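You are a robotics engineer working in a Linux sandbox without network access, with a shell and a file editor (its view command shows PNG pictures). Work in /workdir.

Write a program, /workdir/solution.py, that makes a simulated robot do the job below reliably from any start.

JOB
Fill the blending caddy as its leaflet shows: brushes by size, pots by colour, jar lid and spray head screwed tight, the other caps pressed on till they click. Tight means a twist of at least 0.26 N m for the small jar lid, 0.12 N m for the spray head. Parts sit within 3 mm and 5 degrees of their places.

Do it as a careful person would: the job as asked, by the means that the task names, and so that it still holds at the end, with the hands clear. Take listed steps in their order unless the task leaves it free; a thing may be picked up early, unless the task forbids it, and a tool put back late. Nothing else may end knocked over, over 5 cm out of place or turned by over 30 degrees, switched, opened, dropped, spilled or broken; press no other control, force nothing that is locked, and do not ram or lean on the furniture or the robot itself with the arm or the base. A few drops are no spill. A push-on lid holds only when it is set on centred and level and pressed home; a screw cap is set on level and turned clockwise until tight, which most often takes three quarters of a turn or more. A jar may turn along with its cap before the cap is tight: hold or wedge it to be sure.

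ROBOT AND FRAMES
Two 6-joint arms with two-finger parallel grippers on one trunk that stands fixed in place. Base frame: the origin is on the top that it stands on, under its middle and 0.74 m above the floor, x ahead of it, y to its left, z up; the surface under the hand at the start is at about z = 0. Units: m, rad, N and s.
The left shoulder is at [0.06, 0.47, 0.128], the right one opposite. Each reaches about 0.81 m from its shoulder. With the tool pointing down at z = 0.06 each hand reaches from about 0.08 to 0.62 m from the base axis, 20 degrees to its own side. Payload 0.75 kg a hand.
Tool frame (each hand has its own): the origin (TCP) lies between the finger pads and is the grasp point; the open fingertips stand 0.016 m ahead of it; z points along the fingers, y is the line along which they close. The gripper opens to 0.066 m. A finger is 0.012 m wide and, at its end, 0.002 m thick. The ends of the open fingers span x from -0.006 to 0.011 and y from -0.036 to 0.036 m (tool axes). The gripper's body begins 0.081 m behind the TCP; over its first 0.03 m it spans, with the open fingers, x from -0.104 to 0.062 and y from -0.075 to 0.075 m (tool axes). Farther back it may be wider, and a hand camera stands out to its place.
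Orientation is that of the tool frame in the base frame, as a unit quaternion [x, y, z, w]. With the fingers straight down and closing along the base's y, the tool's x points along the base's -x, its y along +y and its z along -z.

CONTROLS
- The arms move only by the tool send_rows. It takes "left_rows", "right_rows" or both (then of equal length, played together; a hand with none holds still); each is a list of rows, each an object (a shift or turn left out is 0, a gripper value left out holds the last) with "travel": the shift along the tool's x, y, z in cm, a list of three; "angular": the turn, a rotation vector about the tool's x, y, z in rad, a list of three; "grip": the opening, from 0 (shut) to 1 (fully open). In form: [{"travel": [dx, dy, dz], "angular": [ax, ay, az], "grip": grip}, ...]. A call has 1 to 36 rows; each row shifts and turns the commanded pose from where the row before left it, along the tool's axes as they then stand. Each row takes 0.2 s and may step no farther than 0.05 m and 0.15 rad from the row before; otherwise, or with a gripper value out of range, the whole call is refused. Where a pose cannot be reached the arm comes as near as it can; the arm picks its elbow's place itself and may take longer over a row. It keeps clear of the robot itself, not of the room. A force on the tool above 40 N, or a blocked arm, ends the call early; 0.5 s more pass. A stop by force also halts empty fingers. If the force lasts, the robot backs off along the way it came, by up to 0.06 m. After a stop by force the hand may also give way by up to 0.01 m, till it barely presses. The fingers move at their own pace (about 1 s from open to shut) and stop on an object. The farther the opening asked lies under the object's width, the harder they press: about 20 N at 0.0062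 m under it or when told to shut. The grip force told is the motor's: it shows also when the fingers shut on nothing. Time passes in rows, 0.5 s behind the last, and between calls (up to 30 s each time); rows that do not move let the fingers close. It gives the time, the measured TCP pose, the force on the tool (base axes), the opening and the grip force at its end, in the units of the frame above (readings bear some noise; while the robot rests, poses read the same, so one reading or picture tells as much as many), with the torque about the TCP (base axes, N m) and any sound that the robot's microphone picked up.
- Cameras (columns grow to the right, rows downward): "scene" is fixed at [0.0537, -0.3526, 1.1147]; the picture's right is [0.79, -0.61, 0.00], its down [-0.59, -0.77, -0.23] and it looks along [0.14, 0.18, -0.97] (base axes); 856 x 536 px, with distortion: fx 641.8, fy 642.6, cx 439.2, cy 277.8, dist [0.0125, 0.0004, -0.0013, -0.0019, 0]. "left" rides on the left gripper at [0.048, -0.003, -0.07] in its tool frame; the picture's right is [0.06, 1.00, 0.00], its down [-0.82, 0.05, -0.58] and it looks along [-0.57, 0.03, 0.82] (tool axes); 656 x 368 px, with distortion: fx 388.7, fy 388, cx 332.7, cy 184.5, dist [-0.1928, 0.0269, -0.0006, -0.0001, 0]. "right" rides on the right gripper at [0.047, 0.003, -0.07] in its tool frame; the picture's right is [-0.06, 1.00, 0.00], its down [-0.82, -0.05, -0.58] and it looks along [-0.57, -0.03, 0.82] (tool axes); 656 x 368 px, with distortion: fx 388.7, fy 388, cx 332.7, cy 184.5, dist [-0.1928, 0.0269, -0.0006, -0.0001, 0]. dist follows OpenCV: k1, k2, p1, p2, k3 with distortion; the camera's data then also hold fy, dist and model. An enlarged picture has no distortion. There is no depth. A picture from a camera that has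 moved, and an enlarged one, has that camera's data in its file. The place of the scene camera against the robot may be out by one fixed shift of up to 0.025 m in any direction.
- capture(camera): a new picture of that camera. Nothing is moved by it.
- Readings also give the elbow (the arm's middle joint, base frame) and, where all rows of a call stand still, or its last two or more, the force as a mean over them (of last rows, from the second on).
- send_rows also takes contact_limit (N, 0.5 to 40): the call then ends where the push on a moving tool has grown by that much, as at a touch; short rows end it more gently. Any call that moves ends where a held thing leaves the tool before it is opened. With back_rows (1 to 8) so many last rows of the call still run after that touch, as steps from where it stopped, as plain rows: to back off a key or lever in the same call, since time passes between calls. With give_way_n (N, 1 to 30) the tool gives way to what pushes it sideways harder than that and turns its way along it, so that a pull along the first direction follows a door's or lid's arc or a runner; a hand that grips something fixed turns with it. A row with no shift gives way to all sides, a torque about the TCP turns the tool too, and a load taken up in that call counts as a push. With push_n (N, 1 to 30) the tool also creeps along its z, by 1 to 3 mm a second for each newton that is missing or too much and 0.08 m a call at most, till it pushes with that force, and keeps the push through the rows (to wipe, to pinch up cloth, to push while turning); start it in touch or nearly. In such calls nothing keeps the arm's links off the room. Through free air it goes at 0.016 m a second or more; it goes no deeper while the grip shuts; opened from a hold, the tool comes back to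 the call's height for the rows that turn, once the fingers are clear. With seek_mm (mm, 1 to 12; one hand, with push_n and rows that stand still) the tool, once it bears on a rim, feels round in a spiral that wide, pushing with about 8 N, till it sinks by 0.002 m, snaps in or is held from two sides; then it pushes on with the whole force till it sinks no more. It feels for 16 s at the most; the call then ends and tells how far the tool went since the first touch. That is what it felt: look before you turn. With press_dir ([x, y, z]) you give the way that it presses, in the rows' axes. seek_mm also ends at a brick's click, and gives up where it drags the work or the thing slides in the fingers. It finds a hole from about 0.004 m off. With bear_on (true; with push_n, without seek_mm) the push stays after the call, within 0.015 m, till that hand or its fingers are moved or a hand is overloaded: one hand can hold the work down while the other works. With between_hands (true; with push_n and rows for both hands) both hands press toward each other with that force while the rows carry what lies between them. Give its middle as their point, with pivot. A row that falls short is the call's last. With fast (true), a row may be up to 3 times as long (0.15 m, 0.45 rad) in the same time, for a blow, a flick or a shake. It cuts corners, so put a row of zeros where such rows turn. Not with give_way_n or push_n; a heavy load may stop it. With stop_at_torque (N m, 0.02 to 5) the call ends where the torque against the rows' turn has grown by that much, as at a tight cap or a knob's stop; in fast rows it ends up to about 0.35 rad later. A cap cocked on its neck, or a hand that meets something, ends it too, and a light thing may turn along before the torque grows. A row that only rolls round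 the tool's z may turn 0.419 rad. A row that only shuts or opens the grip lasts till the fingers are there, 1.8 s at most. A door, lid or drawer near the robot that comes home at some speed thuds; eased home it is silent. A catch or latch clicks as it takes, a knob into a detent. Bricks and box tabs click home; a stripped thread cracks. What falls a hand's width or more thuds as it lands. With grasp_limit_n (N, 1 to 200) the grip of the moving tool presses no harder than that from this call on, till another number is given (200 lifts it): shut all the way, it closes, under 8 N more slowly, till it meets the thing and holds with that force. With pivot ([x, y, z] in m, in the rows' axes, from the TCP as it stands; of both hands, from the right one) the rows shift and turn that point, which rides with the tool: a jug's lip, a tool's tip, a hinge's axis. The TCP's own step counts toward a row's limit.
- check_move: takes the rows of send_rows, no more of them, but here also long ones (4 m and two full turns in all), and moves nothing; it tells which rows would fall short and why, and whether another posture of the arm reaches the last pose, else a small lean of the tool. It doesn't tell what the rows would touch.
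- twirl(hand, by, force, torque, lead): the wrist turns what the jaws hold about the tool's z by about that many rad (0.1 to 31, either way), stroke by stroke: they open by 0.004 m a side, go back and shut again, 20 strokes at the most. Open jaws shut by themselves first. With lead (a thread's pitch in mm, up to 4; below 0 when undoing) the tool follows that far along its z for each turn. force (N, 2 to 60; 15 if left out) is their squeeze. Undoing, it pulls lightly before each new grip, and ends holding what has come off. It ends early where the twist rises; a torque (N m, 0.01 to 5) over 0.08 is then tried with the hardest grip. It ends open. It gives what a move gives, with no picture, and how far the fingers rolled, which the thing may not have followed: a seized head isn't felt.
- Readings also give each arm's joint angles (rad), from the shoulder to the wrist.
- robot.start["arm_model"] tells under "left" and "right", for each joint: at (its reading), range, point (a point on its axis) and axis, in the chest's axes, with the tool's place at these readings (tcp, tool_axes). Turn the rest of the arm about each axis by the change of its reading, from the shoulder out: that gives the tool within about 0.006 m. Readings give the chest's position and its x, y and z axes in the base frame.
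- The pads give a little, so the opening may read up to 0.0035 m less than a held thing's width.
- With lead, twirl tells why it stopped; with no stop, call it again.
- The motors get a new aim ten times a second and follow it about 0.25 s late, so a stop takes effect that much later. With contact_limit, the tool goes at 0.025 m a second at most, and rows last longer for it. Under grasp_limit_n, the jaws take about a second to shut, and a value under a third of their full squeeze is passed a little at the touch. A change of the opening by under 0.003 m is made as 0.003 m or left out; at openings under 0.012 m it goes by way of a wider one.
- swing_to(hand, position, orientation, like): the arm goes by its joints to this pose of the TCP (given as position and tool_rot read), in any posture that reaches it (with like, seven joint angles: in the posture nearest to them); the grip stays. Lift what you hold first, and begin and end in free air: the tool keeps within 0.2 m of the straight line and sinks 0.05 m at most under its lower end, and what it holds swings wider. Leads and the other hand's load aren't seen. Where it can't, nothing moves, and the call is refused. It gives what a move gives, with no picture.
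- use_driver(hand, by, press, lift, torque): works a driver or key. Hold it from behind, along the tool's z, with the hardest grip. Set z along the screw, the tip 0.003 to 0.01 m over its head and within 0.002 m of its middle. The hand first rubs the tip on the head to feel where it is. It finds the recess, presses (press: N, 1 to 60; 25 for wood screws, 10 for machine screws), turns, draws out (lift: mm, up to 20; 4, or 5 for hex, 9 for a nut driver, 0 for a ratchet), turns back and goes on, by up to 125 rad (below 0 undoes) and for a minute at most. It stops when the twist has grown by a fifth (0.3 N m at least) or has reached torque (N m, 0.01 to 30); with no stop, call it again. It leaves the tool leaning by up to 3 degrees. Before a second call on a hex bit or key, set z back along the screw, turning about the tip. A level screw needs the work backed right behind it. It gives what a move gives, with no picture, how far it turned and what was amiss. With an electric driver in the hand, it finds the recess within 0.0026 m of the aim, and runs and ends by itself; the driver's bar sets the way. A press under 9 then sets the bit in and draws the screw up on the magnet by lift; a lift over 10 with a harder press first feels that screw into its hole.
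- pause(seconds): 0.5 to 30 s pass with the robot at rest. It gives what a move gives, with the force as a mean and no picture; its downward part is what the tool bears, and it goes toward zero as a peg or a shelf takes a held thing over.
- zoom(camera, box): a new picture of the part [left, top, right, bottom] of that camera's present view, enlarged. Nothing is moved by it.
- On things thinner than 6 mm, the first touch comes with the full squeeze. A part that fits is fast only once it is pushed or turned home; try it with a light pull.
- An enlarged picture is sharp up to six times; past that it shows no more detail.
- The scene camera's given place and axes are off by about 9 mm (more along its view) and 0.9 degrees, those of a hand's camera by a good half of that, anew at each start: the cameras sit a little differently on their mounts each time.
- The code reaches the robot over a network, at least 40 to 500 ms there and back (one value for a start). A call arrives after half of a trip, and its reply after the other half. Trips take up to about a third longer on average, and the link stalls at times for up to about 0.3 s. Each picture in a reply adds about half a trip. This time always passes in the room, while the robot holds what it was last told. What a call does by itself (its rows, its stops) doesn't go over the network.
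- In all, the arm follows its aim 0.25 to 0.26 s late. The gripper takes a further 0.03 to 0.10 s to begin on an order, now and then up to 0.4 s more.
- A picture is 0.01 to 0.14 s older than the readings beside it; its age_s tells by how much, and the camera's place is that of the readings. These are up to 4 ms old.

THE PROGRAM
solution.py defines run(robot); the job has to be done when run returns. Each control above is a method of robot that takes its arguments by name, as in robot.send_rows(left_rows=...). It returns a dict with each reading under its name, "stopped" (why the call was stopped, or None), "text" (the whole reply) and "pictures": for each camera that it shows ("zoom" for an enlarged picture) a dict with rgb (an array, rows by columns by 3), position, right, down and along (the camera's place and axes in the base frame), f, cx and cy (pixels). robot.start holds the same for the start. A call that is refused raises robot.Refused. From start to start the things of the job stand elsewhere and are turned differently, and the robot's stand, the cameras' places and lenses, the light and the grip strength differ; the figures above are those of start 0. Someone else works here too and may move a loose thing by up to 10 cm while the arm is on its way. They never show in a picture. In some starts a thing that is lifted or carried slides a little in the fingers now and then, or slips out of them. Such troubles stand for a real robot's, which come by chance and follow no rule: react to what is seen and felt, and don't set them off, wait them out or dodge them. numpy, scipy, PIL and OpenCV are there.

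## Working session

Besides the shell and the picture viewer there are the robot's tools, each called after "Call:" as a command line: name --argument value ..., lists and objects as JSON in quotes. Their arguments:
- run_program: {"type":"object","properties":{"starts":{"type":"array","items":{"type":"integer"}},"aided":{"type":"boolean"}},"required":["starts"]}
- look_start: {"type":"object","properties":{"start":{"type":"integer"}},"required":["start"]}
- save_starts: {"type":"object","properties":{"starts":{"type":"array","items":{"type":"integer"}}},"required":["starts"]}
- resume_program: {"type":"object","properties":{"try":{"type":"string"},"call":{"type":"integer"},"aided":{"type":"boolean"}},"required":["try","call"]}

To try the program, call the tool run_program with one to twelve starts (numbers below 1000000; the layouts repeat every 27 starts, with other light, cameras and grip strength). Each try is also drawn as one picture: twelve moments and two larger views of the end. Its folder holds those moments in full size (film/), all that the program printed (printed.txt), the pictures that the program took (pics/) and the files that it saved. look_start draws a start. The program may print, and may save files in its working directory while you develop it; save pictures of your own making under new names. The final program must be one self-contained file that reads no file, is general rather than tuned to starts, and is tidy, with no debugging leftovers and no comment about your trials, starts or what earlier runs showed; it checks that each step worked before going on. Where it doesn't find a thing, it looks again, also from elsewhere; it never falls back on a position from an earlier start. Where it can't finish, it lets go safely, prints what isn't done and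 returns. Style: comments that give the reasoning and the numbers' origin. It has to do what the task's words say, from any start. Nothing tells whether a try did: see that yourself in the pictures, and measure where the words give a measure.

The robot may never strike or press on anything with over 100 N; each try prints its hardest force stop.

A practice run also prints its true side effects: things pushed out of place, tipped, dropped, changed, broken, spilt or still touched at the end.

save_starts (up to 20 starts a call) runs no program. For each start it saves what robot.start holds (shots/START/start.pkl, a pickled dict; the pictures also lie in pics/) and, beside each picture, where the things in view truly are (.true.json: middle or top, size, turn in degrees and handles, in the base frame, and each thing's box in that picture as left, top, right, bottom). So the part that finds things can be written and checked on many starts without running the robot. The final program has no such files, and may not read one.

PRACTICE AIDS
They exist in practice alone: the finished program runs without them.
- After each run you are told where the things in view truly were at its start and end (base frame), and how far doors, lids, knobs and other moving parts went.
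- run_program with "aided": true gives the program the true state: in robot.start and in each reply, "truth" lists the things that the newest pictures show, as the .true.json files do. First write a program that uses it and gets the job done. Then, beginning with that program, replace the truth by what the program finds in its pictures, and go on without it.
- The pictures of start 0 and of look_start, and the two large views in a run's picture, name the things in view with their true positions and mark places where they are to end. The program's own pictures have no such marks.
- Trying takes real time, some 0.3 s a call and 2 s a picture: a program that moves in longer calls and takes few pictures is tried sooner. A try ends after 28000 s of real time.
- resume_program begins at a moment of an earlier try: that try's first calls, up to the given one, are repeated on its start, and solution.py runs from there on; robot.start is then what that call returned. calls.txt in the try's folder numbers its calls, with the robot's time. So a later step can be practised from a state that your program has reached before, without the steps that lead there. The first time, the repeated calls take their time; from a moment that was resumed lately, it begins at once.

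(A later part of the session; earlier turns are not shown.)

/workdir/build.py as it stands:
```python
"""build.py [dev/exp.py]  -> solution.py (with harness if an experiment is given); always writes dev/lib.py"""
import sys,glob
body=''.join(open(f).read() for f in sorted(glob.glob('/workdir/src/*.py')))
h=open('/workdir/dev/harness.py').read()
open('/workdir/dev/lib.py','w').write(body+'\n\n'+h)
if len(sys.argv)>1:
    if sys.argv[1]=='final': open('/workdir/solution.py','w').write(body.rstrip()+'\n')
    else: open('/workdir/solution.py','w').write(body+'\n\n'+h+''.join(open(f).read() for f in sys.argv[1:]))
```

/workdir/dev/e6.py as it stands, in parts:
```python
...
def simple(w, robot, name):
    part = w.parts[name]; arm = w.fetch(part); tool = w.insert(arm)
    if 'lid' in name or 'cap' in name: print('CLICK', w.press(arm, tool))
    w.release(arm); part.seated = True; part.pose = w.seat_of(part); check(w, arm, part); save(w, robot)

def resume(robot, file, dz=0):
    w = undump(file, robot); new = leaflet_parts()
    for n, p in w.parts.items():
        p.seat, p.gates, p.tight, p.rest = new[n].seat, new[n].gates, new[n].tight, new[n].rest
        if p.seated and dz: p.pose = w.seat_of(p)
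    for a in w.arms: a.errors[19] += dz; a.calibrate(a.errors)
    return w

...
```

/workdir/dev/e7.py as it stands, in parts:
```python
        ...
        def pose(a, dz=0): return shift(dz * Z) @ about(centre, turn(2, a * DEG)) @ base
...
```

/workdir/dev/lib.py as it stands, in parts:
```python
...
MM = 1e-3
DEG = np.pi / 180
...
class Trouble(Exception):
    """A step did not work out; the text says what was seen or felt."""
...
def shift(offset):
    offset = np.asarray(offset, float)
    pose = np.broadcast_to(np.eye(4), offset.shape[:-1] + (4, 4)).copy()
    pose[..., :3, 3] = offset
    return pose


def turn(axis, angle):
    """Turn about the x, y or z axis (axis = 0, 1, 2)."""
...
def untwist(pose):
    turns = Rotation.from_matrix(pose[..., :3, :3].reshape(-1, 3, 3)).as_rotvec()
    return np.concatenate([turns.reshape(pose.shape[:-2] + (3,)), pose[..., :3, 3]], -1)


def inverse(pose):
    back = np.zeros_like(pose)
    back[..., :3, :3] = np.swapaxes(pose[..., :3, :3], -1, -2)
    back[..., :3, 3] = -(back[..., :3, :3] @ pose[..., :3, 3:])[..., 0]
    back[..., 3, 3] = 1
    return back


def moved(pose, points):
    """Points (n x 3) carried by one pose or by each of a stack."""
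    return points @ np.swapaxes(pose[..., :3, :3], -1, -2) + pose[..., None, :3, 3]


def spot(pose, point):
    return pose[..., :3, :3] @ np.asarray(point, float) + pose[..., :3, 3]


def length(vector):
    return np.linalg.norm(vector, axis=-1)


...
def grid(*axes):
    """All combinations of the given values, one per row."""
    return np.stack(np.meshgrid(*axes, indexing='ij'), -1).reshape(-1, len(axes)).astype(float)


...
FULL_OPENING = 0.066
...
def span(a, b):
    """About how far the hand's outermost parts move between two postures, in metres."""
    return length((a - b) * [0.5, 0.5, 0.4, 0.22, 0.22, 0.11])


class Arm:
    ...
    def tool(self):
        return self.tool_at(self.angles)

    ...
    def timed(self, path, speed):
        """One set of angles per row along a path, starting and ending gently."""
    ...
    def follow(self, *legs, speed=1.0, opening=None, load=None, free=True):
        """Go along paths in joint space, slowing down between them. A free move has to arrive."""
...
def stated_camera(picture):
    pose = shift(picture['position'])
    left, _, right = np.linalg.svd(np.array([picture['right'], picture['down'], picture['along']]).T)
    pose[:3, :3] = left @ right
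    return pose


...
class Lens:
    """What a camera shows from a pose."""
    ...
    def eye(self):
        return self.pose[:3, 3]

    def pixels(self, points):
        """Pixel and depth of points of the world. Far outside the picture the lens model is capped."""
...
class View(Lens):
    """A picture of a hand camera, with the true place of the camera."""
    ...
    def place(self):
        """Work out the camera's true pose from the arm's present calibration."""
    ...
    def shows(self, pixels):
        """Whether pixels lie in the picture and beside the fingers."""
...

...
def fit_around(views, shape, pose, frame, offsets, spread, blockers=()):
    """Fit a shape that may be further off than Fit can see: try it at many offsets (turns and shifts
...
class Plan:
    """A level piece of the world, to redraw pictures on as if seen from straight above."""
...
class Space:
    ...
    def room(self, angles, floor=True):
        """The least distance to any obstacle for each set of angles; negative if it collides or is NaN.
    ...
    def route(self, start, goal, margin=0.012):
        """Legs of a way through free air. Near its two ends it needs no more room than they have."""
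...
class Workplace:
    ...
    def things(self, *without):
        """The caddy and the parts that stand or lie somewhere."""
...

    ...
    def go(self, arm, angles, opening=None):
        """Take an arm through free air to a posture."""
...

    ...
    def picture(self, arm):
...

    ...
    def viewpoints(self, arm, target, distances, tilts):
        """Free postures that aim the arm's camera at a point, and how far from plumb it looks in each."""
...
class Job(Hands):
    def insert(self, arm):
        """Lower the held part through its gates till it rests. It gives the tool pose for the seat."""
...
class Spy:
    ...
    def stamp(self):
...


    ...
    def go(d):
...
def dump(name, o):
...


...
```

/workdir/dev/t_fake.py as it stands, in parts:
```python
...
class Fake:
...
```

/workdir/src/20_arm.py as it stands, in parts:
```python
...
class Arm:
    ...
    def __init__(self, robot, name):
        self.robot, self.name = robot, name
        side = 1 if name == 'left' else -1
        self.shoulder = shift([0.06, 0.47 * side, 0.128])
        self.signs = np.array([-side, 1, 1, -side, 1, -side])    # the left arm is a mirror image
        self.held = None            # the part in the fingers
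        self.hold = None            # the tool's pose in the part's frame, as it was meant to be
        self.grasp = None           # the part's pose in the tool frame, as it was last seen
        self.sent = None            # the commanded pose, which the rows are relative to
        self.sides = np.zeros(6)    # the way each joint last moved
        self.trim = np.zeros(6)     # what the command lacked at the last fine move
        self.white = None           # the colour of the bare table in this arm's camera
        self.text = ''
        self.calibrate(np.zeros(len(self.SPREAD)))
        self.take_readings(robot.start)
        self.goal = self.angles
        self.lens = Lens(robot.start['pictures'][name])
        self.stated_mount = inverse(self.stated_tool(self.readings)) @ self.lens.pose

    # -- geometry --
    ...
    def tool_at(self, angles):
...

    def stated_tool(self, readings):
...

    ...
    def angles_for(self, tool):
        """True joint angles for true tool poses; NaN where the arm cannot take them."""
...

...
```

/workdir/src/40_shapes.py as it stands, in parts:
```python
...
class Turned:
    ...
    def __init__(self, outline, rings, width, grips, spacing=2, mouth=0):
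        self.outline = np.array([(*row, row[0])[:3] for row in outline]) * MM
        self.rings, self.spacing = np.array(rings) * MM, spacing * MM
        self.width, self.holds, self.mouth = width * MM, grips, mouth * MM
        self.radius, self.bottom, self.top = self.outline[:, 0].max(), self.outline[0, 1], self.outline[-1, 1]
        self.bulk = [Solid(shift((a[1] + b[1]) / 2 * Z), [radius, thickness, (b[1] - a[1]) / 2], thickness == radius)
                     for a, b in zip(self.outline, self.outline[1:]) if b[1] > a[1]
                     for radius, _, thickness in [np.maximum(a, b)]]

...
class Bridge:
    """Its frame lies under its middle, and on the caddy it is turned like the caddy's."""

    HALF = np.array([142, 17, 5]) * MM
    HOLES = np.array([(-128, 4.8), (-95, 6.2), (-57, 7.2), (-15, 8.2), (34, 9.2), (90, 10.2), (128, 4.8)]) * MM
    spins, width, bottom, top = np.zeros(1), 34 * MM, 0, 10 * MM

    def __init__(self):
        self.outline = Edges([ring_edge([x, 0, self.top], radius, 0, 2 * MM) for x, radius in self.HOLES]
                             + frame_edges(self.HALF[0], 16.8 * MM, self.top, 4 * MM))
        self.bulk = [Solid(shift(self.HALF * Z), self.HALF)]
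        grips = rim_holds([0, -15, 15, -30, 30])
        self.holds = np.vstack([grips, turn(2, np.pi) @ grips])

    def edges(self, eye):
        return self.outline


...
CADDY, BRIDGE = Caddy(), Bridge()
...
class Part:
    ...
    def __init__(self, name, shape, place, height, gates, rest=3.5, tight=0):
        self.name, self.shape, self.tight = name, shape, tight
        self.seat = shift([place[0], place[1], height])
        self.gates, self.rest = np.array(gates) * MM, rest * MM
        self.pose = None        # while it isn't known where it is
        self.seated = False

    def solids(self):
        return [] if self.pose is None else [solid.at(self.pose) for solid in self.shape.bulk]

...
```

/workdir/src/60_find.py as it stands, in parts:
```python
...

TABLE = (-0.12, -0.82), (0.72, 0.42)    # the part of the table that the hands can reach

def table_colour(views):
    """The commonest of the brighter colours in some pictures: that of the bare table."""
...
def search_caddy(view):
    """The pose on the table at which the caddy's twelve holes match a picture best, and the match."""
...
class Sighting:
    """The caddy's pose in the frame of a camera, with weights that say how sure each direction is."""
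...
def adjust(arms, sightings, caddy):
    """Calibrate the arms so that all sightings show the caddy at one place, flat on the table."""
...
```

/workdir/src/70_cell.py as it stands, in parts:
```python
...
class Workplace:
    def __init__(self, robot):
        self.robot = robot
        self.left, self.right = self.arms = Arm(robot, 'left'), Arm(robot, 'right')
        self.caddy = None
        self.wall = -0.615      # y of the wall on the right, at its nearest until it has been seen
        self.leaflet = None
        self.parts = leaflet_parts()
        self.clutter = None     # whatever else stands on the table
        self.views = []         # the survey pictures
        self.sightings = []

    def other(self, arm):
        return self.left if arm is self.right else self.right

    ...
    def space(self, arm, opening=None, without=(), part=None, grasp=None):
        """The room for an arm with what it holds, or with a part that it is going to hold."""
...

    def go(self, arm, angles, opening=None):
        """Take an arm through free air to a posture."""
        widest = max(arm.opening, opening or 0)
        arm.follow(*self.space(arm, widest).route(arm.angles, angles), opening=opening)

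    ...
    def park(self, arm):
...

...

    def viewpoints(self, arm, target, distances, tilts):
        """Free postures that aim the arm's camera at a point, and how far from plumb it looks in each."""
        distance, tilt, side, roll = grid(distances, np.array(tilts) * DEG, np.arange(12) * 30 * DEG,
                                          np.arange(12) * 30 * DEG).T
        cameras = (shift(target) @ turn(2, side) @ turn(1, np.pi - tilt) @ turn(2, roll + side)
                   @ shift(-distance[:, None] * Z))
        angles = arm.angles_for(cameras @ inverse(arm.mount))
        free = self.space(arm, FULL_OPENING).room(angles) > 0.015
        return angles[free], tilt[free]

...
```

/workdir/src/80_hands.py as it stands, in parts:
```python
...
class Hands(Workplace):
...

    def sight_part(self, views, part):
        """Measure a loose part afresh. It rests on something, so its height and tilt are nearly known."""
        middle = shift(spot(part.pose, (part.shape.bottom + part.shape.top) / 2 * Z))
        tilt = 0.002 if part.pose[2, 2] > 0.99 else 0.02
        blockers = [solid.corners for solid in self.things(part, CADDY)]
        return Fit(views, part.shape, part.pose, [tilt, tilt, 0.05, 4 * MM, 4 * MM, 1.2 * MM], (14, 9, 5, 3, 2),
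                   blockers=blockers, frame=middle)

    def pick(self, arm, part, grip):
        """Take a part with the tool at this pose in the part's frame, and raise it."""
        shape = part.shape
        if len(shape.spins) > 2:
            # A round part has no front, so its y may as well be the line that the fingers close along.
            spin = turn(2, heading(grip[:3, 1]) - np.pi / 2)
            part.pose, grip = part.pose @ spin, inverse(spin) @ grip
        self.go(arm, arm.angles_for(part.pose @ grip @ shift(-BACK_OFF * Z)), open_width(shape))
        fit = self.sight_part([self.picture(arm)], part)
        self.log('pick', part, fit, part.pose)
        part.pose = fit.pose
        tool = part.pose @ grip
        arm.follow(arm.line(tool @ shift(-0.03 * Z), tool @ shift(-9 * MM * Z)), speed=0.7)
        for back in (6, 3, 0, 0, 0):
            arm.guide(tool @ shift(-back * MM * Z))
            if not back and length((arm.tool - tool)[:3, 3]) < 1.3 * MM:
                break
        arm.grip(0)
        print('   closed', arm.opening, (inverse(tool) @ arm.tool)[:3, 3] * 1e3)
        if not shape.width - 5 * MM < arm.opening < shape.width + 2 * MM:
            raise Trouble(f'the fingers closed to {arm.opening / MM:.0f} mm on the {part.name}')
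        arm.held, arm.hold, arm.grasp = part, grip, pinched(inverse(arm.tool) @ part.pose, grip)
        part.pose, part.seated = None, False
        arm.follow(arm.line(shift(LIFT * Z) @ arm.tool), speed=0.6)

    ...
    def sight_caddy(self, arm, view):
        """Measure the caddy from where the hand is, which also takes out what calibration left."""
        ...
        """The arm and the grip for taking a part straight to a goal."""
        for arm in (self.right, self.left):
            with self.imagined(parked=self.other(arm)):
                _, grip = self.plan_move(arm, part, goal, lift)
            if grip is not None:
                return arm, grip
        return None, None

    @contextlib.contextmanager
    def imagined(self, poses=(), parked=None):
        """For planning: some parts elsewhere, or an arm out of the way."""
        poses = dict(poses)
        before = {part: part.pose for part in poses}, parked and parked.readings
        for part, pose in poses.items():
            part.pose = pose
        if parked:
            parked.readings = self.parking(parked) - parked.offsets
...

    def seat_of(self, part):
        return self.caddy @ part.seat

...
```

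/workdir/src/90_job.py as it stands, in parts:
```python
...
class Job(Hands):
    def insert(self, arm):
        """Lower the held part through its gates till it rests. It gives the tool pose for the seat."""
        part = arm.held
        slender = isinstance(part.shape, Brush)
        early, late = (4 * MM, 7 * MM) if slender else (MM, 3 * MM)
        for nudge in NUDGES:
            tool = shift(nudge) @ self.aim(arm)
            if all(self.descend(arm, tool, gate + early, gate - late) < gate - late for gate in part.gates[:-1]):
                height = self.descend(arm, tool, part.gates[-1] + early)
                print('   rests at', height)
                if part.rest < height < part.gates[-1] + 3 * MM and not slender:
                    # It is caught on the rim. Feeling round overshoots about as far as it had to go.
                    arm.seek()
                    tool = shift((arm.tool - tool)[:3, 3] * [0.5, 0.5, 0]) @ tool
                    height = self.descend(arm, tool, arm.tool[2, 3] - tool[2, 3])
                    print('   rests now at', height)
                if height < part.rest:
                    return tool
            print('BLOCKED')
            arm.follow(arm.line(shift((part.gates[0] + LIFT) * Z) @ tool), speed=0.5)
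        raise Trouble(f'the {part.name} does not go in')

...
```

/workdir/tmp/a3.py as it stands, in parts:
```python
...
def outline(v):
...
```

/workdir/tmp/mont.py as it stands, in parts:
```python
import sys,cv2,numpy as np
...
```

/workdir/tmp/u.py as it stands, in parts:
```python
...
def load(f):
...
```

```bash
cd /workdir; python3 - <<'E'
import re
p='src/80_hands.py'; s=open(p).read()
old=s[s.index("    def sight_part(self, views, part):"):s.index("    def pick(self, arm, part, grip):")]
new='''    def sight_part(self, views, part):
        """Measure a loose part afresh. It rests on something, so its height and tilt are nearly known."""
        shape, stands = part.shape, part.pose[2, 2] > 0.99
        middle = shift(spot(part.pose, (shape.bottom + shape.top) / 2 * Z))
        tilt = 0.002 if stands else 0.02
        slides = np.arange(-12, 13, 1.5) * MM
        yaws = [0] if stands and shape is not BRIDGE else slides[::2] / shape.reach
        return fit_around(views, shape, part.pose, middle, grid([0], [0], yaws, slides, slides, [0]),
                          [tilt, tilt, 1.5 * MM / shape.reach, 3 * MM, 3 * MM, 1.2 * MM],
                          [solid.corners for solid in self.things(part, CADDY)])

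'''
s=s.replace(old,new); open(p,'w').write(s)
p='src/40_shapes.py'; s=open(p).read()
s=s.replace("""self.outline[0, 1], self.outline[-1, 1]
        self.bulk""","""self.outline[0, 1], self.outline[-1, 1]
        self.reach = np.hypot(self.radius, (self.top - self.bottom) / 2)    # from its middle
        self.bulk""")
s=s.replace("spins, width, bottom, top = np.zeros(1), 34 * MM, 0, 10 * MM","spins, width, bottom, top, reach = np.zeros(1), 34 * MM, 0, 10 * MM, 143 * MM")
s=s.replace("        self.seated = False\n\n    def solids","        self.seated = False\n        self.slack = 0          # the twist that its cap still has to be given\n\n    def solids")
open(p,'w').write(s)
E
cat > dev/e9.py <<'E'

def run(robot):
    robot = Spy(robot, 777); w = resume(robot, '/workdir/runs/040_start0/w777.pkl'); P = w.parts
    try:
        o = P['overcap']; o.pose = o.pose @ shift(.032 * Z) @ turn(1, np.pi); print(o.pose)
        arm = w.right; vs = []
        for t in (12, 36):
            angles, tilts = w.viewpoints(arm, spot(o.pose, .016 * Z), [.18, .22], [t])
            w.go(arm, angles[np.argmin(span(angles, arm.angles))], FULL_OPENING); vs.append(w.picture(arm))
        for k in range(2):
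            f = w.sight_part(vs, o); w.log('look', o, f, o.pose); o.pose = f.pose
        for n in ['overcap', 'purple pot', 'white pot', 'purple lid', 'white lid']:
            try: simple(w, robot, n)
            except Trouble: traceback.print_exc()
            if w.left.held or w.right.held: break
    except Exception: traceback.print_exc()
    dump('fits.pkl', FITS)
E
sed -i 's/for nudge in NUDGES:/for nudge in NUDGES[:4]:/' src/90_job.py
python3 build.py dev/e6.py dev/e9.py; python3 -c "import solution"
```

```text
(no output)
```

Call:
resume_program --try "040_start0" --call 777

```text
start 0: the program ran to its end; ended at 1736 s after 169 calls; force stops 0; side effects: none; picture: runs/041_start0/film.png
truly, at the start (base frame, m): blending caddy middle [0.295, -0.17, 0.045], turned -90.0 degrees; white paint pot middle [0.265, 0.032, 0.022], turned -83.0 degrees; teal paint pot middle [0.208, 0.104, 0.022], turned -146.0 degrees; blue paint pot middle [0.17, 0.043, 0.022], turned -89.0 degrees; purple paint pot middle [0.282, 0.102, 0.022], turned -91.0 degrees; small mist bottle middle [0.459, 0.052, 0.037], turned -173.0 degrees; small retarder jar middle [0.407, 0.203, 0.031], turned -96.0 degrees; rinse cup middle [0.477, -0.259, 0.033], turned -83.0 degrees; brush bridge middle [0.345, -0.355, 0.005], turned 0.0 degrees; white blending brush middle [0.343, -0.514, 0.018], turned 88.0 degrees; green blending brush middle [0.348, -0.411, 0.019], turned 88.0 degrees; blue blending brush middle [0.341, -0.621, 0.02], turned 88.0 degrees; red blending brush middle [0.351, -0.465, 0.021], turned 88.0 degrees; black blending brush middle [0.349, -0.569, 0.021], turned 88.0 degrees; white pot lid middle [0.309, 0.18, 0.006], turned -82.0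 degrees; teal pot lid middle [0.357, 0.02, 0.006], turned -90.0 degrees
truly, at the end (base frame, m): blending caddy middle [0.295, -0.17, 0.045], turned -90.0 degrees; white paint pot middle [0.23, -0.071, 0.034], turned -159.0 degrees; teal paint pot middle [0.208, 0.104, 0.022], turned -146.0 degrees; blue paint pot middle [0.17, 0.043, 0.022], turned -89.0 degrees; small mist bottle middle [0.298, -0.079, 0.049], turned -145.0 degrees; small retarder jar middle [0.297, -0.17, 0.043], turned -166.0 degrees; rinse cup middle [0.298, -0.26, 0.045], turned -23.0 degrees; brush bridge middle [0.37, -0.17, 0.079], turned -90.0 degrees; white blending brush middle [0.368, -0.076, 0.116], turned 90.0 degrees; green blending brush middle [0.369, -0.112, 0.117], turned 90.0 degrees; blue blending brush middle [0.369, -0.157, 0.119], turned 90.0 degrees; red blending brush middle [0.37, -0.206, 0.122], turned 91.0 degrees; black blending brush middle [0.366, -0.259, 0.124], turned 90.0 degrees; white pot lid middle [0.23, -0.071, 0.053], turned 142.0 degrees; teal pot lid middle [0.357, 0.02, 0.006], turned -90.0 degrees; blue pot lid middle [0.067, 0.145, 0.006], turned -168.0 degrees
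lag 0.0 [0.0517 0.3822] [1.3 3.3 1.1]
   at 1.7: lag 0.2 [0.3184 0.5241] [ 0.4 -0.1  3.8]
   at -0.3: lag 1.2 [1.079  0.1078] [ 0.1 -2.1  5.7]
   at -2.3: lag 2.9 [1.1526 0.0498] [-1.7 -0.9 11.8]
   at -4.3: lag 4.0 [ 1.031  -0.4103] [-0.2  0.6 13.6]
   rests at -0.00031877952608882
   press 10 -0.00016808078138647042 [ 1.7 -3.1  0.4] 0.0425 []
   press 15 -0.0002721424300412695 [3.7 2.8 7.4] 0.0425 []
   press 20 -0.00026027037277660814 [ 2.9  2.8 11.9] 0.0425 []
   press 25 -0.0003593156124088309 [ 3.5  0.1 15.1] 0.0425 []
   press 30 -0.0003565732011184125 [ 1.7 -5.4 19.1] 0.0425 []
CLICK False
  [20] caddy : 23/33 moved [0.8 0.3 0.1] turned [-0.   0.   0.1]
  [21] check purple lid: 49/61 moved [ 0.1  0.3 -0.6] turned [-0.1 -0.4 -0. ]
   vs seat [ 0.3647 -0.0823 -0.0013 -0.3132  0.0632 -0.6284]
SAVED [c910 p14 sim 1676 real 178 wait 172]
fetch white lid left lean -20.0
  [22] pick white lid: 55/55 moved [0.9 0.  0.3] turned [-0.  0.  0.]
   closed 0.0422 [-0.6937  0.0761  0.1977]
  [23] held white lid : 47/51 moved [-1.3  0.4  0. ] turned [-0.1  0.3 -0.1]
  [24] caddy : 29/33 moved [ 0.7 -0.5  0.1] turned [0. 0. 0.]
   at 15.7: lag -1.0 [-1.254   0.8846] [ 0.5 -2.6  0.3]
   at 13.7: lag 1.1 [-0.1518 -1.6591] [-1.  -0.7  3.6]
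   at 11.7: lag -2.2 [-1.1991 -0.047 ] [-1.5  0.7  1.1]
   at 9.7: lag -0.4 [-0.3876  0.0407] [ 0.  -2.4 -0.8]
   at 7.7: lag 0.7 [ 0.4532 -0.5729] [ 1.4 -4.8  4.4]
   at 5.7: lag 2.5 [ 0.3422 -0.9211] [-2.2  7.8  4.9]
   at 3.7: lag 4.5 [ 0.2301 -0.9176] [-1.1  0.2  6.2]
   rests at 0.008211840012477992
   seek stopped in row 2 (left hand): it sank and bears again, or is held from two sides; the commanded pose is now the measured one ['the left tool went since the first touch: [0.0, 0.0003, -0.0009]', 'heard: snap']
   at -2.1: lag 2.3 [ 0.0579 -0.0255] [-2.9 11.4 -1.4]
   at -4.1: lag 4.1 [ 0.0789 -0.1195] [0.  1.2 5.5]
   rests now at -1.6406193875034142e-05
   press 10 -0.00013439818693949945 [  2.9 -10.5   7.3] 0.0422 []
   press 15 -0.00032829697511818634 [ 1.5 -9.9  9.4] 0.0422 []
   press 20 -0.00041161980583573343 [-2.6  6.3 11. ] 0.0422 []
   press 25 -0.00043660737864502364 [  1.7 -12.5  14.8] 0.0422 []
   press 30 -0.0006173646828721013 [-3.   9.4 20. ] 0.0422 []
CLICK False
  [25] caddy : 22/29 moved [ 1.  -0.1  0.2] turned [-0.   0.   0.1]
  [26] check white lid: 55/55 moved [ 1.5 -0.2  0.1] turned [-0.2  0.2 -0. ]
   vs seat [-0.1791 -0.242  -0.      0.2449  1.4893  0.1388]
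SAVED [c946 p17 sim 1735 real 232 wait 225]
```

```bash
cd /workdir; grep -v '^   at ' runs/041_start0/printed.txt | cut -c1-220; sed -n '/fetch overcap/,/SAVED/p' runs/041_start0/printed.txt | grep '^   at'; cd runs/041_start0; python3 ../../tmp/mont.py ../../tmp/a.jpg 3 1700 log00[0-8]_0*.jpg
```

```text
[[-0.1081  0.0449 -0.9931  0.1269]
 [-0.8598  0.4973  0.116  -0.1426]
 [ 0.4991  0.8664 -0.0152  0.0135]
 [ 0.      0.      0.      1.    ]]
  [0] look overcap: 193/220 moved [-0.8 -6.2 -1.8] turned [0.1 1.1 6.2]
  [1] look overcap: 191/220 moved [ 0.2 -0.2 -0.6] turned [ 0.   0.9 -0.1]
fetch overcap right lean 50.0
  [2] pick overcap: 92/105 moved [-0.3 -0.3 -0.3] turned [-0.  -1.   0.7]
   closed 0.0194 [-0.2481  1.5265  1.6614]
  [3] held overcap : 70/72 moved [-2.5  0.2 -2.5] turned [1.3 0.  0.3]
  [4] caddy : 0/0 moved [0. 0. 0.] turned [0. 0. 0.]
   rests at 0.012869059038097236
   seek stopped in row 2 (right hand): it sank and bears again, or is held from two sides; the commanded pose is now the measured one ['the right tool went since the first touch: [-0.0017, -0.0011, -0.0111]', 'heard: sna
   rests now at 0.0022617003306392193
   press 10 0.0016534655624622363 [-0.3 -3.1 10.9] 0.0209 []
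   press 15 0.0016765652145431242 [-2.6 -3.1 13.3] 0.0209 []
   press 20 0.0015833563875448514 [-2.2 -6.8 16.8] 0.0209 []
   press 25 0.0012803697218207594 [-0.4  1.6 22.7] 0.0211 []
   press 30 -0.0026685695331113424 [ 1.2  3.4 21.8] 0.0211 []
CLICK False
  [5] caddy : 4/4 moved [-0.5  0.7 -0. ] turned [0. 0. 0.]
  [6] check overcap: 83/93 moved [-1.1  1.1  2.1] turned [ 0.6 -0.7  0. ]
   vs seat [ 0.6878  0.6261  0.0004 -1.1229 -1.0567  2.0718]
SAVED [c822 p5 sim 1539 real 67 wait 65]
fetch purple pot right lean 30.0
  [7] pick purple pot: 150/194 moved [-0.3  0.6  0.1] turned [-0.  0. -0.]
   closed 0.0365 [-2.504   0.3549 -0.254 ]
  [8] held purple pot : 123/154 moved [0.  0.4 0.3] turned [ 0.3  0.4 -0.1]
  [9] caddy : 14/20 moved [0.9 0.1 0.2] turned [-0.   0.   0.1]
   rests at 0.00041630306105175374
  [10] caddy : 30/40 moved [0.8 0.2 0.2] turned [ 0.  -0.   0.1]
  [11] check purple pot: 33/51 moved [-0.6  1.6 -1.1] turned [ 2.   1.5 -0. ]
   vs seat [-1.5303  2.0472 -0.004  -1.6403 -0.6471 -1.0877]
SAVED [c850 p8 sim 1584 real 103 wait 100]
fetch white pot right lean 10.0
  [12] pick white pot: 136/206 moved [-0.9  0.3  1.1] turned [-0.  0. -0.]
   closed 0.037 [0.1166 1.0423 0.5221]
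  [13] held white pot : 101/171 moved [ 0.9 -0.3 -0.6] turned [-0.  -0.2  0. ]
  [14] caddy : 26/40 moved [0.9 0.1 0.1] turned [0.  0.  0.1]
   rests at 0.00087750124772773
  [15] caddy : 47/91 moved [0.2 0.3 0.2] turned [0. 0. 0.]
  [16] check white pot: 123/218 moved [-0.6 -0.1  2. ] turned [-0.9 -1.7  0. ]
   vs seat [ 1.7446 -0.9152  0.0022  0.1243 -0.5512  1.9772]
SAVED [c878 p11 sim 1625 real 135 wait 130]
fetch purple lid right lean 30.0
  [17] pick purple lid: 96/102 moved [-0.4  1.4 -0.7] turned [-0.  0. -0.]
   closed 0.0425 [-3.1554 -0.2215  0.29  ]
  [18] held purple lid : 65/81 moved [ 1.8 -1.1  1.5] turned [-0.3 -0.9 -0. ]
  [19] caddy : 10/13 moved [0.6 0.1 0. ] turned [-0.   0.   0.1]
   rests at -0.00031877952608882
   press 10 -0.00016808078138647042 [ 1.7 -3.1  0.4] 0.0425 []
   press 15 -0.0002721424300412695 [3.7 2.8 7.4] 0.0425 []
   press 20 -0.00026027037277660814 [ 2.9  2.8 11.9] 0.0425 []
   press 25 -0.0003593156124088309 [ 3.5  0.1 15.1] 0.0425 []
   press 30 -0.0003565732011184125 [ 1.7 -5.4 19.1] 0.0425 []
CLICK False
  [20] caddy : 23/33 moved [0.8 0.3 0.1] turned [-0.   0.   0.1]
  [21] check purple lid: 49/61 moved [ 0.1  0.3 -0.6] turned [-0.1 -0.4 -0. ]
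   vs seat [ 0.3647 -0.0823 -0.0013 -0.3132  0.0632 -0.6284]
SAVED [c910 p14 sim 1676 real 178 wait 172]
fetch white lid left lean -20.0
  [22] pick white lid: 55/55 moved [0.9 0.  0.3] turned [-0.  0.  0.]
   closed 0.0422 [-0.6937  0.0761  0.1977]
  [23] held white lid : 47/51 moved [-1.3  0.4  0. ] turned [-0.1  0.3 -0.1]
  [24] caddy : 29/33 moved [ 0.7 -0.5  0.1] turned [0. 0. 0.]
   rests at 0.008211840012477992
   seek stopped in row 2 (left hand): it sank and bears again, or is held from two sides; the commanded pose is now the measured one ['the left tool went since the first touch: [0.0, 0.0003, -0.0009]', 'heard: snap']
   rests now at -1.6406193875034142e-05
   press 10 -0.00013439818693949945 [  2.9 -10.5   7.3] 0.0422 []
   press 15 -0.00032829697511818634 [ 1.5 -9.9  9.4] 0.0422 []
   press 20 -0.00041161980583573343 [-2.6  6.3 11. ] 0.0422 []
   press 25 -0.00043660737864502364 [  1.7 -12.5  14.8] 0.0422 []
   press 30 -0.0006173646828721013 [-3.   9.4 20. ] 0.0422 []
CLICK False
  [25] caddy : 22/29 moved [ 1.  -0.1  0.2] turned [-0.   0.   0.1]
  [26] check white lid: 55/55 moved [ 1.5 -0.2  0.1] turned [-0.2  0.2 -0. ]
   vs seat [-0.1791 -0.242  -0.      0.2449  1.4893  0.1388]
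SAVED [c946 p17 sim 1735 real 232 wait 225]
   at 35.0: lag -0.5 [ 1.3192 -1.4944] [1.  1.9 3.5]
   at 33.0: lag -0.2 [-0.1248 -0.2245] [-1.1 -3.5  3.3]
   at 31.0: lag -0.6 [-0.4259  0.3657] [ 0.  -1.8  2.5]
   at 29.0: lag 0.9 [-0.3763  0.105 ] [-0.8 -0.3  2.1]
   at 27.0: lag -0.1 [-0.6086 -0.0478] [0.1 2.2 4.1]
   at 25.0: lag 0.9 [-0.5325  0.2725] [0.5 1.6 4.4]
   at 23.0: lag 1.0 [-0.4126  0.3584] [-0.9  0.7  4.6]
   at 22.0: lag 0.0 [-0.2378 -0.3184] [-1.2  1.5  4.4]
   at 20.0: lag -1.1 [-0.0159 -0.4602] [-0.4 -4.1  1.4]
   at 18.0: lag 0.5 [ 0.1646 -0.3295] [ 0.3 -1.2  2.6]
   at 16.0: lag 0.5 [0.5512 0.7567] [ 0.2 -0.1  2.8]
   at 14.0: lag 0.3 [0.5327 0.3487] [0.4 1.4 3.8]
   at 12.0: lag 1.2 [0.8268 0.009 ] [0.9 1.2 5.2]
   at 10.0: lag 3.1 [1.282  0.5348] [0.  1.3 5.3]
   at 8.0: lag 4.9 [1.0199 0.4714] [0.6 1.4 7.1]
   at 0.2: lag 2.3 [-0.0999  0.8735] [-0.9  0.1 -3.4]
   at -1.8: lag 4.0 [1.1684 0.5446] [0.4 0.4 6.7]
```

View /workdir/tmp/a.jpg

```text
read_image /workdir/tmp/a.jpg failed: ret.returncode=1, ret.stderr=b'convert: the picture is 5100x2859 pixels; each side may be at most 4096\n'
```

```bash
cd /workdir; cat tmp/mont.py; cd runs/041_start0; python3 ../../tmp/mont.py ../../tmp/a.jpg 3 600 log000_0*.jpg log000_1*.jpg log00[2356]_0*.jpg log011_0* log019_0* log024_0*
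```

```text
import sys,cv2,numpy as np
def mont(files,out,cols=2,w=None):
    ims=[cv2.imread(f) if isinstance(f,str) else f for f in files]
    if w: ims=[cv2.resize(i,(w,int(i.shape[0]*w/i.shape[1])),interpolation=cv2.INTER_AREA if w<i.shape[1] else cv2.INTER_CUBIC) for i in ims]
    H=max(i.shape[0] for i in ims);W=max(i.shape[1] for i in ims)
    rows=(len(ims)+cols-1)//cols
    a=np.zeros((rows*H,cols*W,3),np.uint8)
    for k,i in enumerate(ims):
        i=i.copy()
        if isinstance(files[k],str): cv2.putText(i,files[k].split('/')[-1][:-4],(3,14),0,0.5,(0,255,255),1)
        a[k//cols*H:k//cols*H+i.shape[0],k%cols*W:k%cols*W+i.shape[1]]=i
    cv2.imwrite(out,a)
if __name__=='__main__':
    mont(sys.argv[4:],sys.argv[1],int(sys.argv[2]),int(sys.argv[3]) or None)
```

View /workdir/tmp/a.jpg

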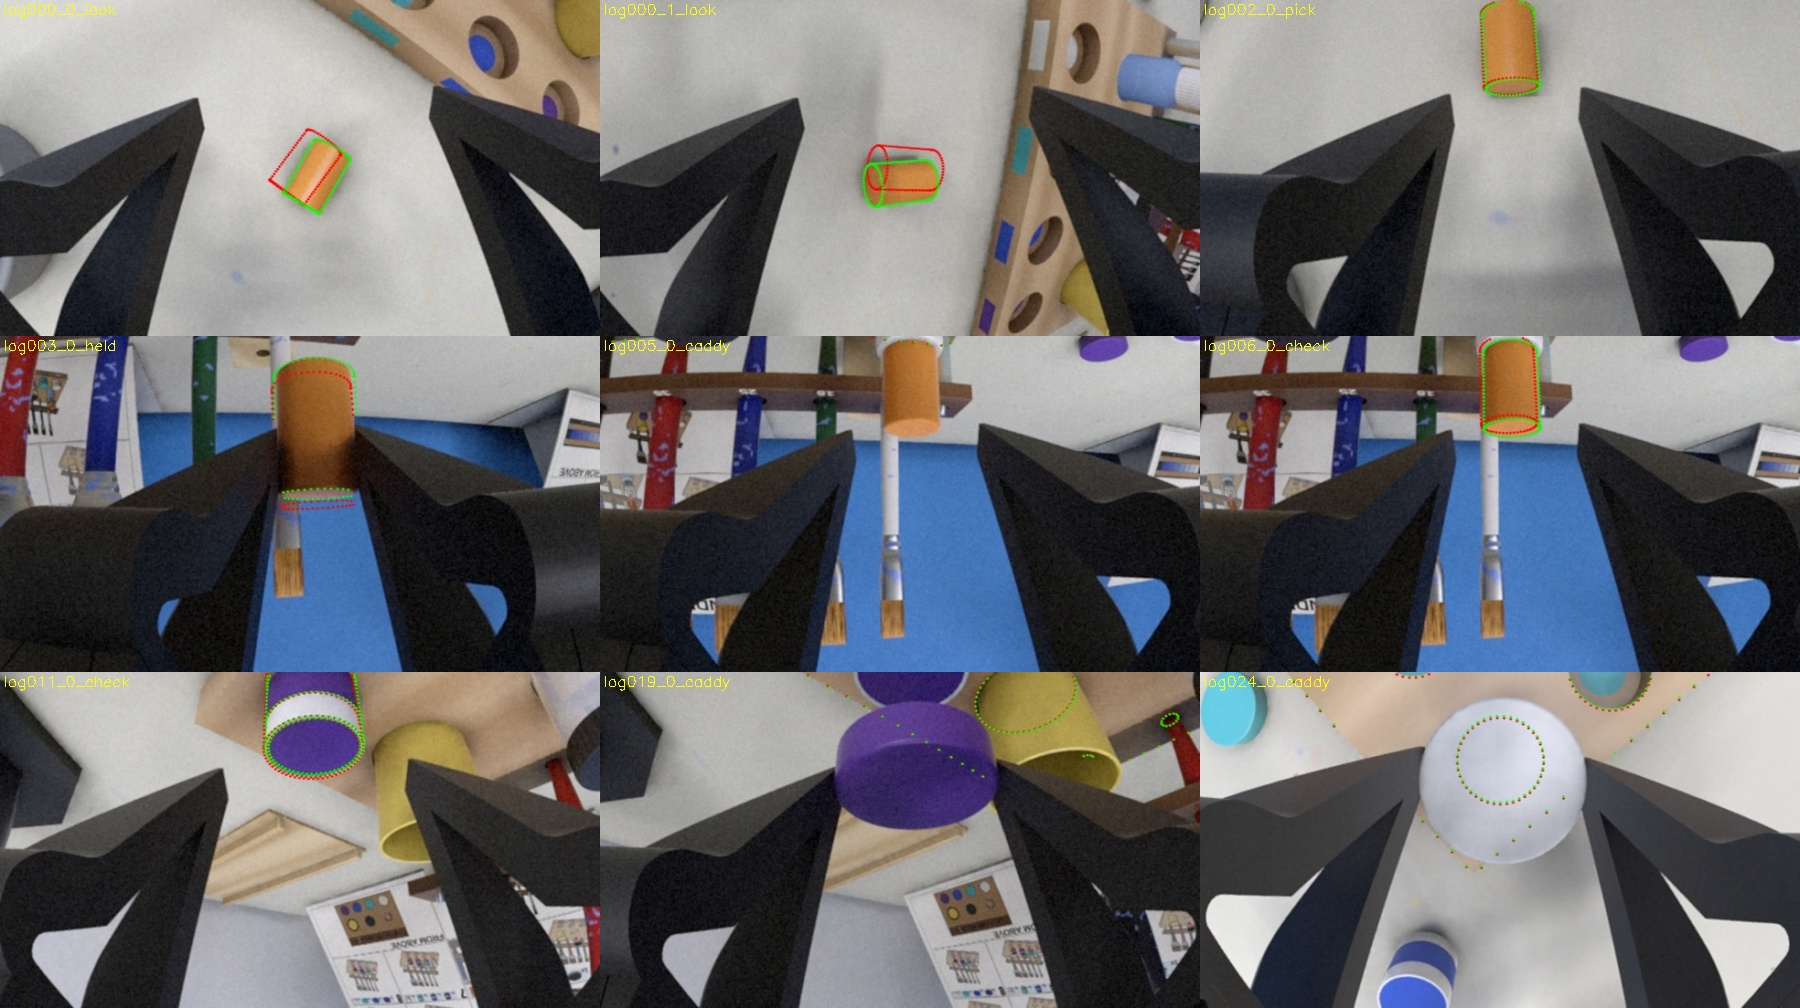

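```bash
cd /workdir
python3 - <<'E'
p='src/70_cell.py'; s=open(p).read()
old=s[s.index("    def viewpoints(self"):]
new='''    def viewpoints(self, arm, targets, distances, tilts):
        """Random free postures that aim the arm's camera at one of some points, from within a range
        of distances and of tilts from plumb (deg)."""
        distance, tilt, side, roll = self.random.uniform([distances[0], tilts[0], 0, 0],
                                                         [distances[1], tilts[1], 360, 360], (4000, 4)).T
        cameras = (shift(self.random.choice(targets, len(side))) @ turn(2, side * DEG) @ turn(1, np.pi - tilt * DEG)
                   @ turn(2, roll * DEG) @ shift(-distance[:, None] * Z))
        angles = arm.angles_for(cameras @ inverse(arm.mount))
        with self.imagined(parked=self.other(arm)):
            return angles[self.space(arm, FULL_OPENING).room(angles) > 0.015]

    def tour(self, arm, postures):
        """Pictures from these postures, the nearest first. Open fingers hide the least."""
        postures = list(postures)
        if postures:
            self.park(self.other(arm))
        while postures:
            self.go(arm, postures.pop(np.argmin(span(np.array(postures), arm.angles))), FULL_OPENING)
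            yield self.picture(arm)

    def look_over(self, places, count, distances):
        """Pictures that together show these places as often and as closely as so many can."""
        pools = [self.viewpoints(arm, places, distances, (0, 45)) for arm in self.arms]
        worth = []
        for arm, pool in zip(self.arms, pools):
            cameras = arm.tool_at(pool) @ arm.mount
            arm.lens.pose = np.eye(4)
            rays = cameras[:, None, :3, 3] - places
            shown = arm.lens.shows(arm.lens.pixels(moved(inverse(cameras), places))[0])
            worth.append(shown * np.minimum(distances[0] * rays[..., 2] / length(rays) ** 2, 0.8))
        postures, worth, need, chosen = np.vstack(pools), np.vstack(worth), np.ones(len(places)), []
        for _ in range(min(count, len(postures))):
            chosen.append(np.argmax(worth @ need))
            need *= 1 - 0.8 * worth[chosen[-1]]
            worth[span(postures, postures[chosen[-1]]) < 0.06] = 0
        chosen = np.array(chosen, int)
        tours = {self.left: chosen[chosen < len(pools[0])], self.right: chosen[chosen >= len(pools[0])]}
        return [view for arm, indices in tours.items() for view in self.tour(arm, postures[indices])]

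    def survey(self):
        """Pictures of the whole table from above, leaving out where the arms and the leaflet stand."""
        places = grid(*(np.arange(low + 0.04, high, 0.04) for low, high in zip(*TABLE)), [0])
        x, y, _ = places.T
        self.views = self.look_over(places[((x > 0.16) | (abs(y) < 0.36)) & ((x < 0.56) | (y > -0.3))], 22, (0.3, 0.42))
        for arm in self.arms:
            arm.white = table_colour([view for view in self.views if view.arm is arm])

    def calibrate(self):
        """Look at the caddy from many postures of each arm, and work out how the readings are off."""
        guesses = sorted(((*search_caddy(view), view) for view in self.views), key=lambda guess: -guess[0])
        for _, self.caddy, view in guesses:
            if self.note(view, 0.036):
                break
        else:
            raise Trouble('the caddy is not in sight')
        others = [other for other in self.views if other is not view]
        for arm, count in ((self.right, 11), (self.left, 7)):
            pool = self.viewpoints(arm, self.caddy[None, :3, 3], (0.21, 0.3), (0, 48))
            # Postures as unlike each other as can be.
            chosen = [pool[np.argmin(span(pool, arm.angles))]]
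            while len(chosen) < count:
                apart = length((pool[:, None] - np.array(chosen)) * [2, 1.5, 1.5, 1, 1.5, 0.5]).min(1)
                chosen.append(pool[apart.argmax()])
            for view in self.tour(arm, chosen):
                self.views.append(view)
                self.note(view, 0.144 if sum(one.arm is arm for one in self.sightings) < 3 else 0.048)
        for view in others:
            view.place()
            self.note(view, 0.024)
        for view in self.views:
            view.place()

    def note(self, view, slack):
        """Add a picture to the calibration if it shows the caddy, with the camera's aim off by up to slack."""
        fit = sight_caddy(view, self.caddy, slack)
        if fit is not None:
            self.sightings.append(Sighting(view, fit))
            self.caddy, self.misses = adjust(self.arms, self.sightings, self.caddy)
        return fit is not None


'''
s=s.replace(old,new)
s=s.replace("        self.sightings = []\n","        self.sightings = []\n        self.random = np.random.default_rng(0)\n")
h=open('src/80_hands.py').read()
im=h[h.index("    @contextlib.contextmanager"):h.index("    def seat_of")]
h=h.replace(im,''); open('src/80_hands.py','w').write(h)
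s=s.replace("    def go(self, arm, angles, opening=None):", im+"    def go(self, arm, angles, opening=None):")
open(p,'w').write(s)
p='src/20_arm.py'; s=open(p).read()
s=s.replace("""        self.lens = Lens(robot.start['pictures'][name])
        self.stated_mount = inverse(self.stated_tool(self.readings)) @ self.lens.pose
""","""        picture = robot.start['pictures'][name]
        self.stated_mount = inverse(self.stated_tool(self.readings)) @ stated_camera(picture)
        self.lens = View(picture, self)    # to work out what the camera would show
""")
open(p,'w').write(s)
p='src/60_find.py'; s=open(p).read()
s=s.replace("TABLE = (-0.12, -0.82), (0.72, 0.42)","TABLE = (-0.1, -0.8), (0.7, 0.38)")
open(p,'w').write(s)
E
cat dev/t_fake.py; python3 build.py; ls shots/0; python3 - <<'E'
import pickle
d=pickle.load(open('/workdir/shots/0/start.pkl','rb')); print(d.keys())
E
```

```text
import sys; sys.path.insert(0,'/workdir/dev')
from lib import *
class Fake:
    class Refused(Exception): pass
    def __init__(s,n): s.start=pickle.load(open(f'/workdir/shots/{n}/start.pkl','rb'))
if __name__=='__main__':
  for n in (0,7,9,12):
    w=Workplace(Fake(n))
    for a in w.arms:
        v=View(w.robot.start['pictures'][a.name],a)
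        print(a.name,a.readings,a.tool[:3,3]-w.robot.start[a.name+'_position'],untwist(a.stated_mount),w.space(a).room(a.angles))
        t=time.time(); sc,p=search_caddy(v); print(sc,p[:3,3],heading(p[:3,0])/DEG,time.time()-t)
        t=time.time(); f=sight_caddy(v,p,.144); print(f and (f.count,f.share,untwist(f.pose)),time.time()-t)
        im=v.rgb.copy(); im[v.fingers>0,0]=160; cv2.imwrite(f'/workdir/tmp/f_{n}_{a.name}.png',im[:,:,::-1])
    t=time.time(); an,ti=w.viewpoints(w.right,[.3,-.62,0],[.3,.36],[0,12,24,36,48],0); print(len(an),ti.min(),time.time()-t)
    t=time.time(); legs=w.space(w.right).route(w.right.angles,an[0]); print([len(l) for l in legs],time.time()-t, [len(w.right.timed(l,1)) for l in legs])
pics
start.pkl
dict_keys(['stopped', 'text', 'time', 'left_position', 'left_tool_rot', 'left_ft_force', 'left_moment', 'left_gripper_width', 'left_finger_force', 'left_joint angles', 'left_elbow', 'right_position', 'right_tool_rot', 'right_ft_force', 'right_moment', 'right_gripper_width', 'right_finger_force', 'right_joint angles', 'right_elbow', 'chest position', 'chest axes', 'pictures', 'arm_model'])
```

```bash
cd /workdir; cat > tmp/t1.py <<'E'
import sys; sys.path.insert(0,'/workdir/dev')
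from t_fake import *
import lib
w=Workplace(Fake(0)); rows=[0]; cams=[]
def go(arm,angles,opening=None):
    legs=w.space(arm,.066).route(arm.angles,angles); rows[0]+=sum(len(arm.timed(l,1)) for l in legs)+5; arm.readings=angles
def picture(arm):
    v=View(w.robot.start['pictures'][arm.name],arm); v.pose=arm.tool@arm.mount; cams.append(v); return v
w.go=go; w.picture=picture
t=time.time(); w.survey(); print(time.time()-t, rows[0]*.2)
plan=Plan(*TABLE,.004); n=0
for v in cams:
    px,d=v.pixels(np.dstack([plan.cells,np.zeros(plan.shape)])); n=n+(v.shows(px)&(d>0)&(length(np.dstack([plan.cells,np.zeros(plan.shape)])-v.eye)<.5)); print(v.arm.name,v.eye,np.arccos(-v.pose[2,2])/DEG)
im=cv2.applyColorMap(np.clip(n*32,0,255).astype(np.uint8),cv2.COLORMAP_JET); cv2.imwrite('tmp/a.png',cv2.resize(im[::-1,::-1],None,fx=2,fy=2))
E
python3 tmp/t1.py
```

```text
0.5498228073120117 97.80000000000001
left [0.1169 0.0832 0.4109] 11.859823506261892
left [0.3563 0.3662 0.385 ] 23.558778682027288
left [0.4999 0.1596 0.4136] 0.05177086308992542
left [0.4389 0.0328 0.3554] 9.819364025729248
left [ 0.3473 -0.0301  0.367 ] 26.720998739503543
left [0.2977 0.0786 0.3675] 28.913577345548372
left [0.3496 0.248  0.3473] 24.441342769229863
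left [0.2246 0.2663 0.393 ] 3.88251991463378
left [0.3862 0.3845 0.3556] 27.349378137489857
left [-0.0513  0.1747  0.3503] 10.189015699599134
left [0.0685 0.3985 0.3687] 23.664366299582593
left [0.0373 0.3029 0.3315] 34.9815850062912
right [ 0.389  -0.5041  0.3349] 8.748783944837514
right [ 0.4188 -0.5413  0.3896] 17.962190547242514
right [ 0.5244 -0.5603  0.3936] 3.5423683369661982
right [ 0.5002 -0.2025  0.3709] 20.98489132291944
right [ 0.1033 -0.0425  0.4176] 5.028932504991893
right [-0.1099 -0.0716  0.3313] 36.60232549814339
right [-0.0783 -0.207   0.3351] 33.091909471622394
right [-0.0784 -0.1837  0.3137] 39.53395603169332
right [ 0.1633 -0.4629  0.3752] 20.270302847128473
right [ 0.2845 -0.4169  0.4027] 3.9472736173722
```

View /workdir/tmp/a.png

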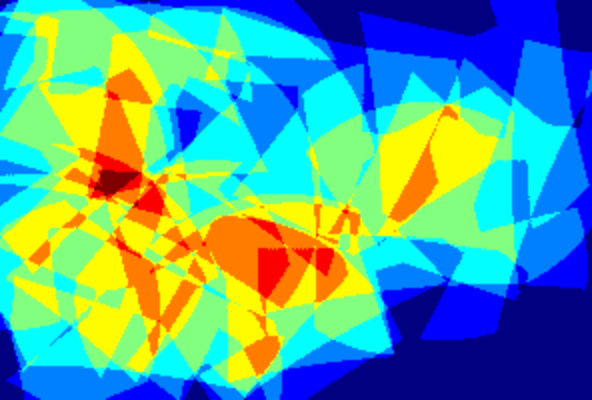

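```bash
cd /workdir; python3 - <<'E'
p='src/70_cell.py'; s=open(p).read()
s=s.replace("""            return angles[self.space(arm, FULL_OPENING).room(angles) > 0.015]""","""            return angles[(self.space(arm, FULL_OPENING).room(angles) > 0.028) & (cameras[:, 0, 3] > 0)]""")
s=s.replace("""        arm.follow(*self.space(arm, widest).route(arm.angles, angles), opening=opening)""","""        margin = 0.025 if self.clutter is None else 0.012    # more before the arms are calibrated
        arm.follow(*self.space(arm, widest).route(arm.angles, angles, margin), opening=opening)""")
s=s.replace("22, (0.3, 0.42))","24, (0.3, 0.42))")
open(p,'w').write(s)
E
python3 tmp/t1.py | head -1
cat > dev/e11.py <<'E'

def run(robot):
    robot = Spy(robot); T = {}
    def keep(r):
        t = r.get('truth', []); t = t['things'] if isinstance(t, dict) else t
        for x in t: T[x['name']] = {k: v for k, v in x.items() if k != 'box'}
    keep(robot.start)
    w = Job(robot); pic = w.picture
    def picture(arm):
        v = pic(arm); keep(robot.last); return v
    w.picture = picture
    try:
        w.survey(); print(robot.stamp()); w.calibrate(); print(robot.stamp(), len(w.sightings), 'rms', np.sqrt(np.mean(w.misses ** 2)).round(2), untwist(w.caddy))
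    except Exception: traceback.print_exc()
    del w.picture, w.random
    dump('w.pkl', dict(w=w, truth=T, calls=robot.calls))
E
python3 build.py dev/e11.py
```

```text
0.526512861251831 97.80000000000001
```

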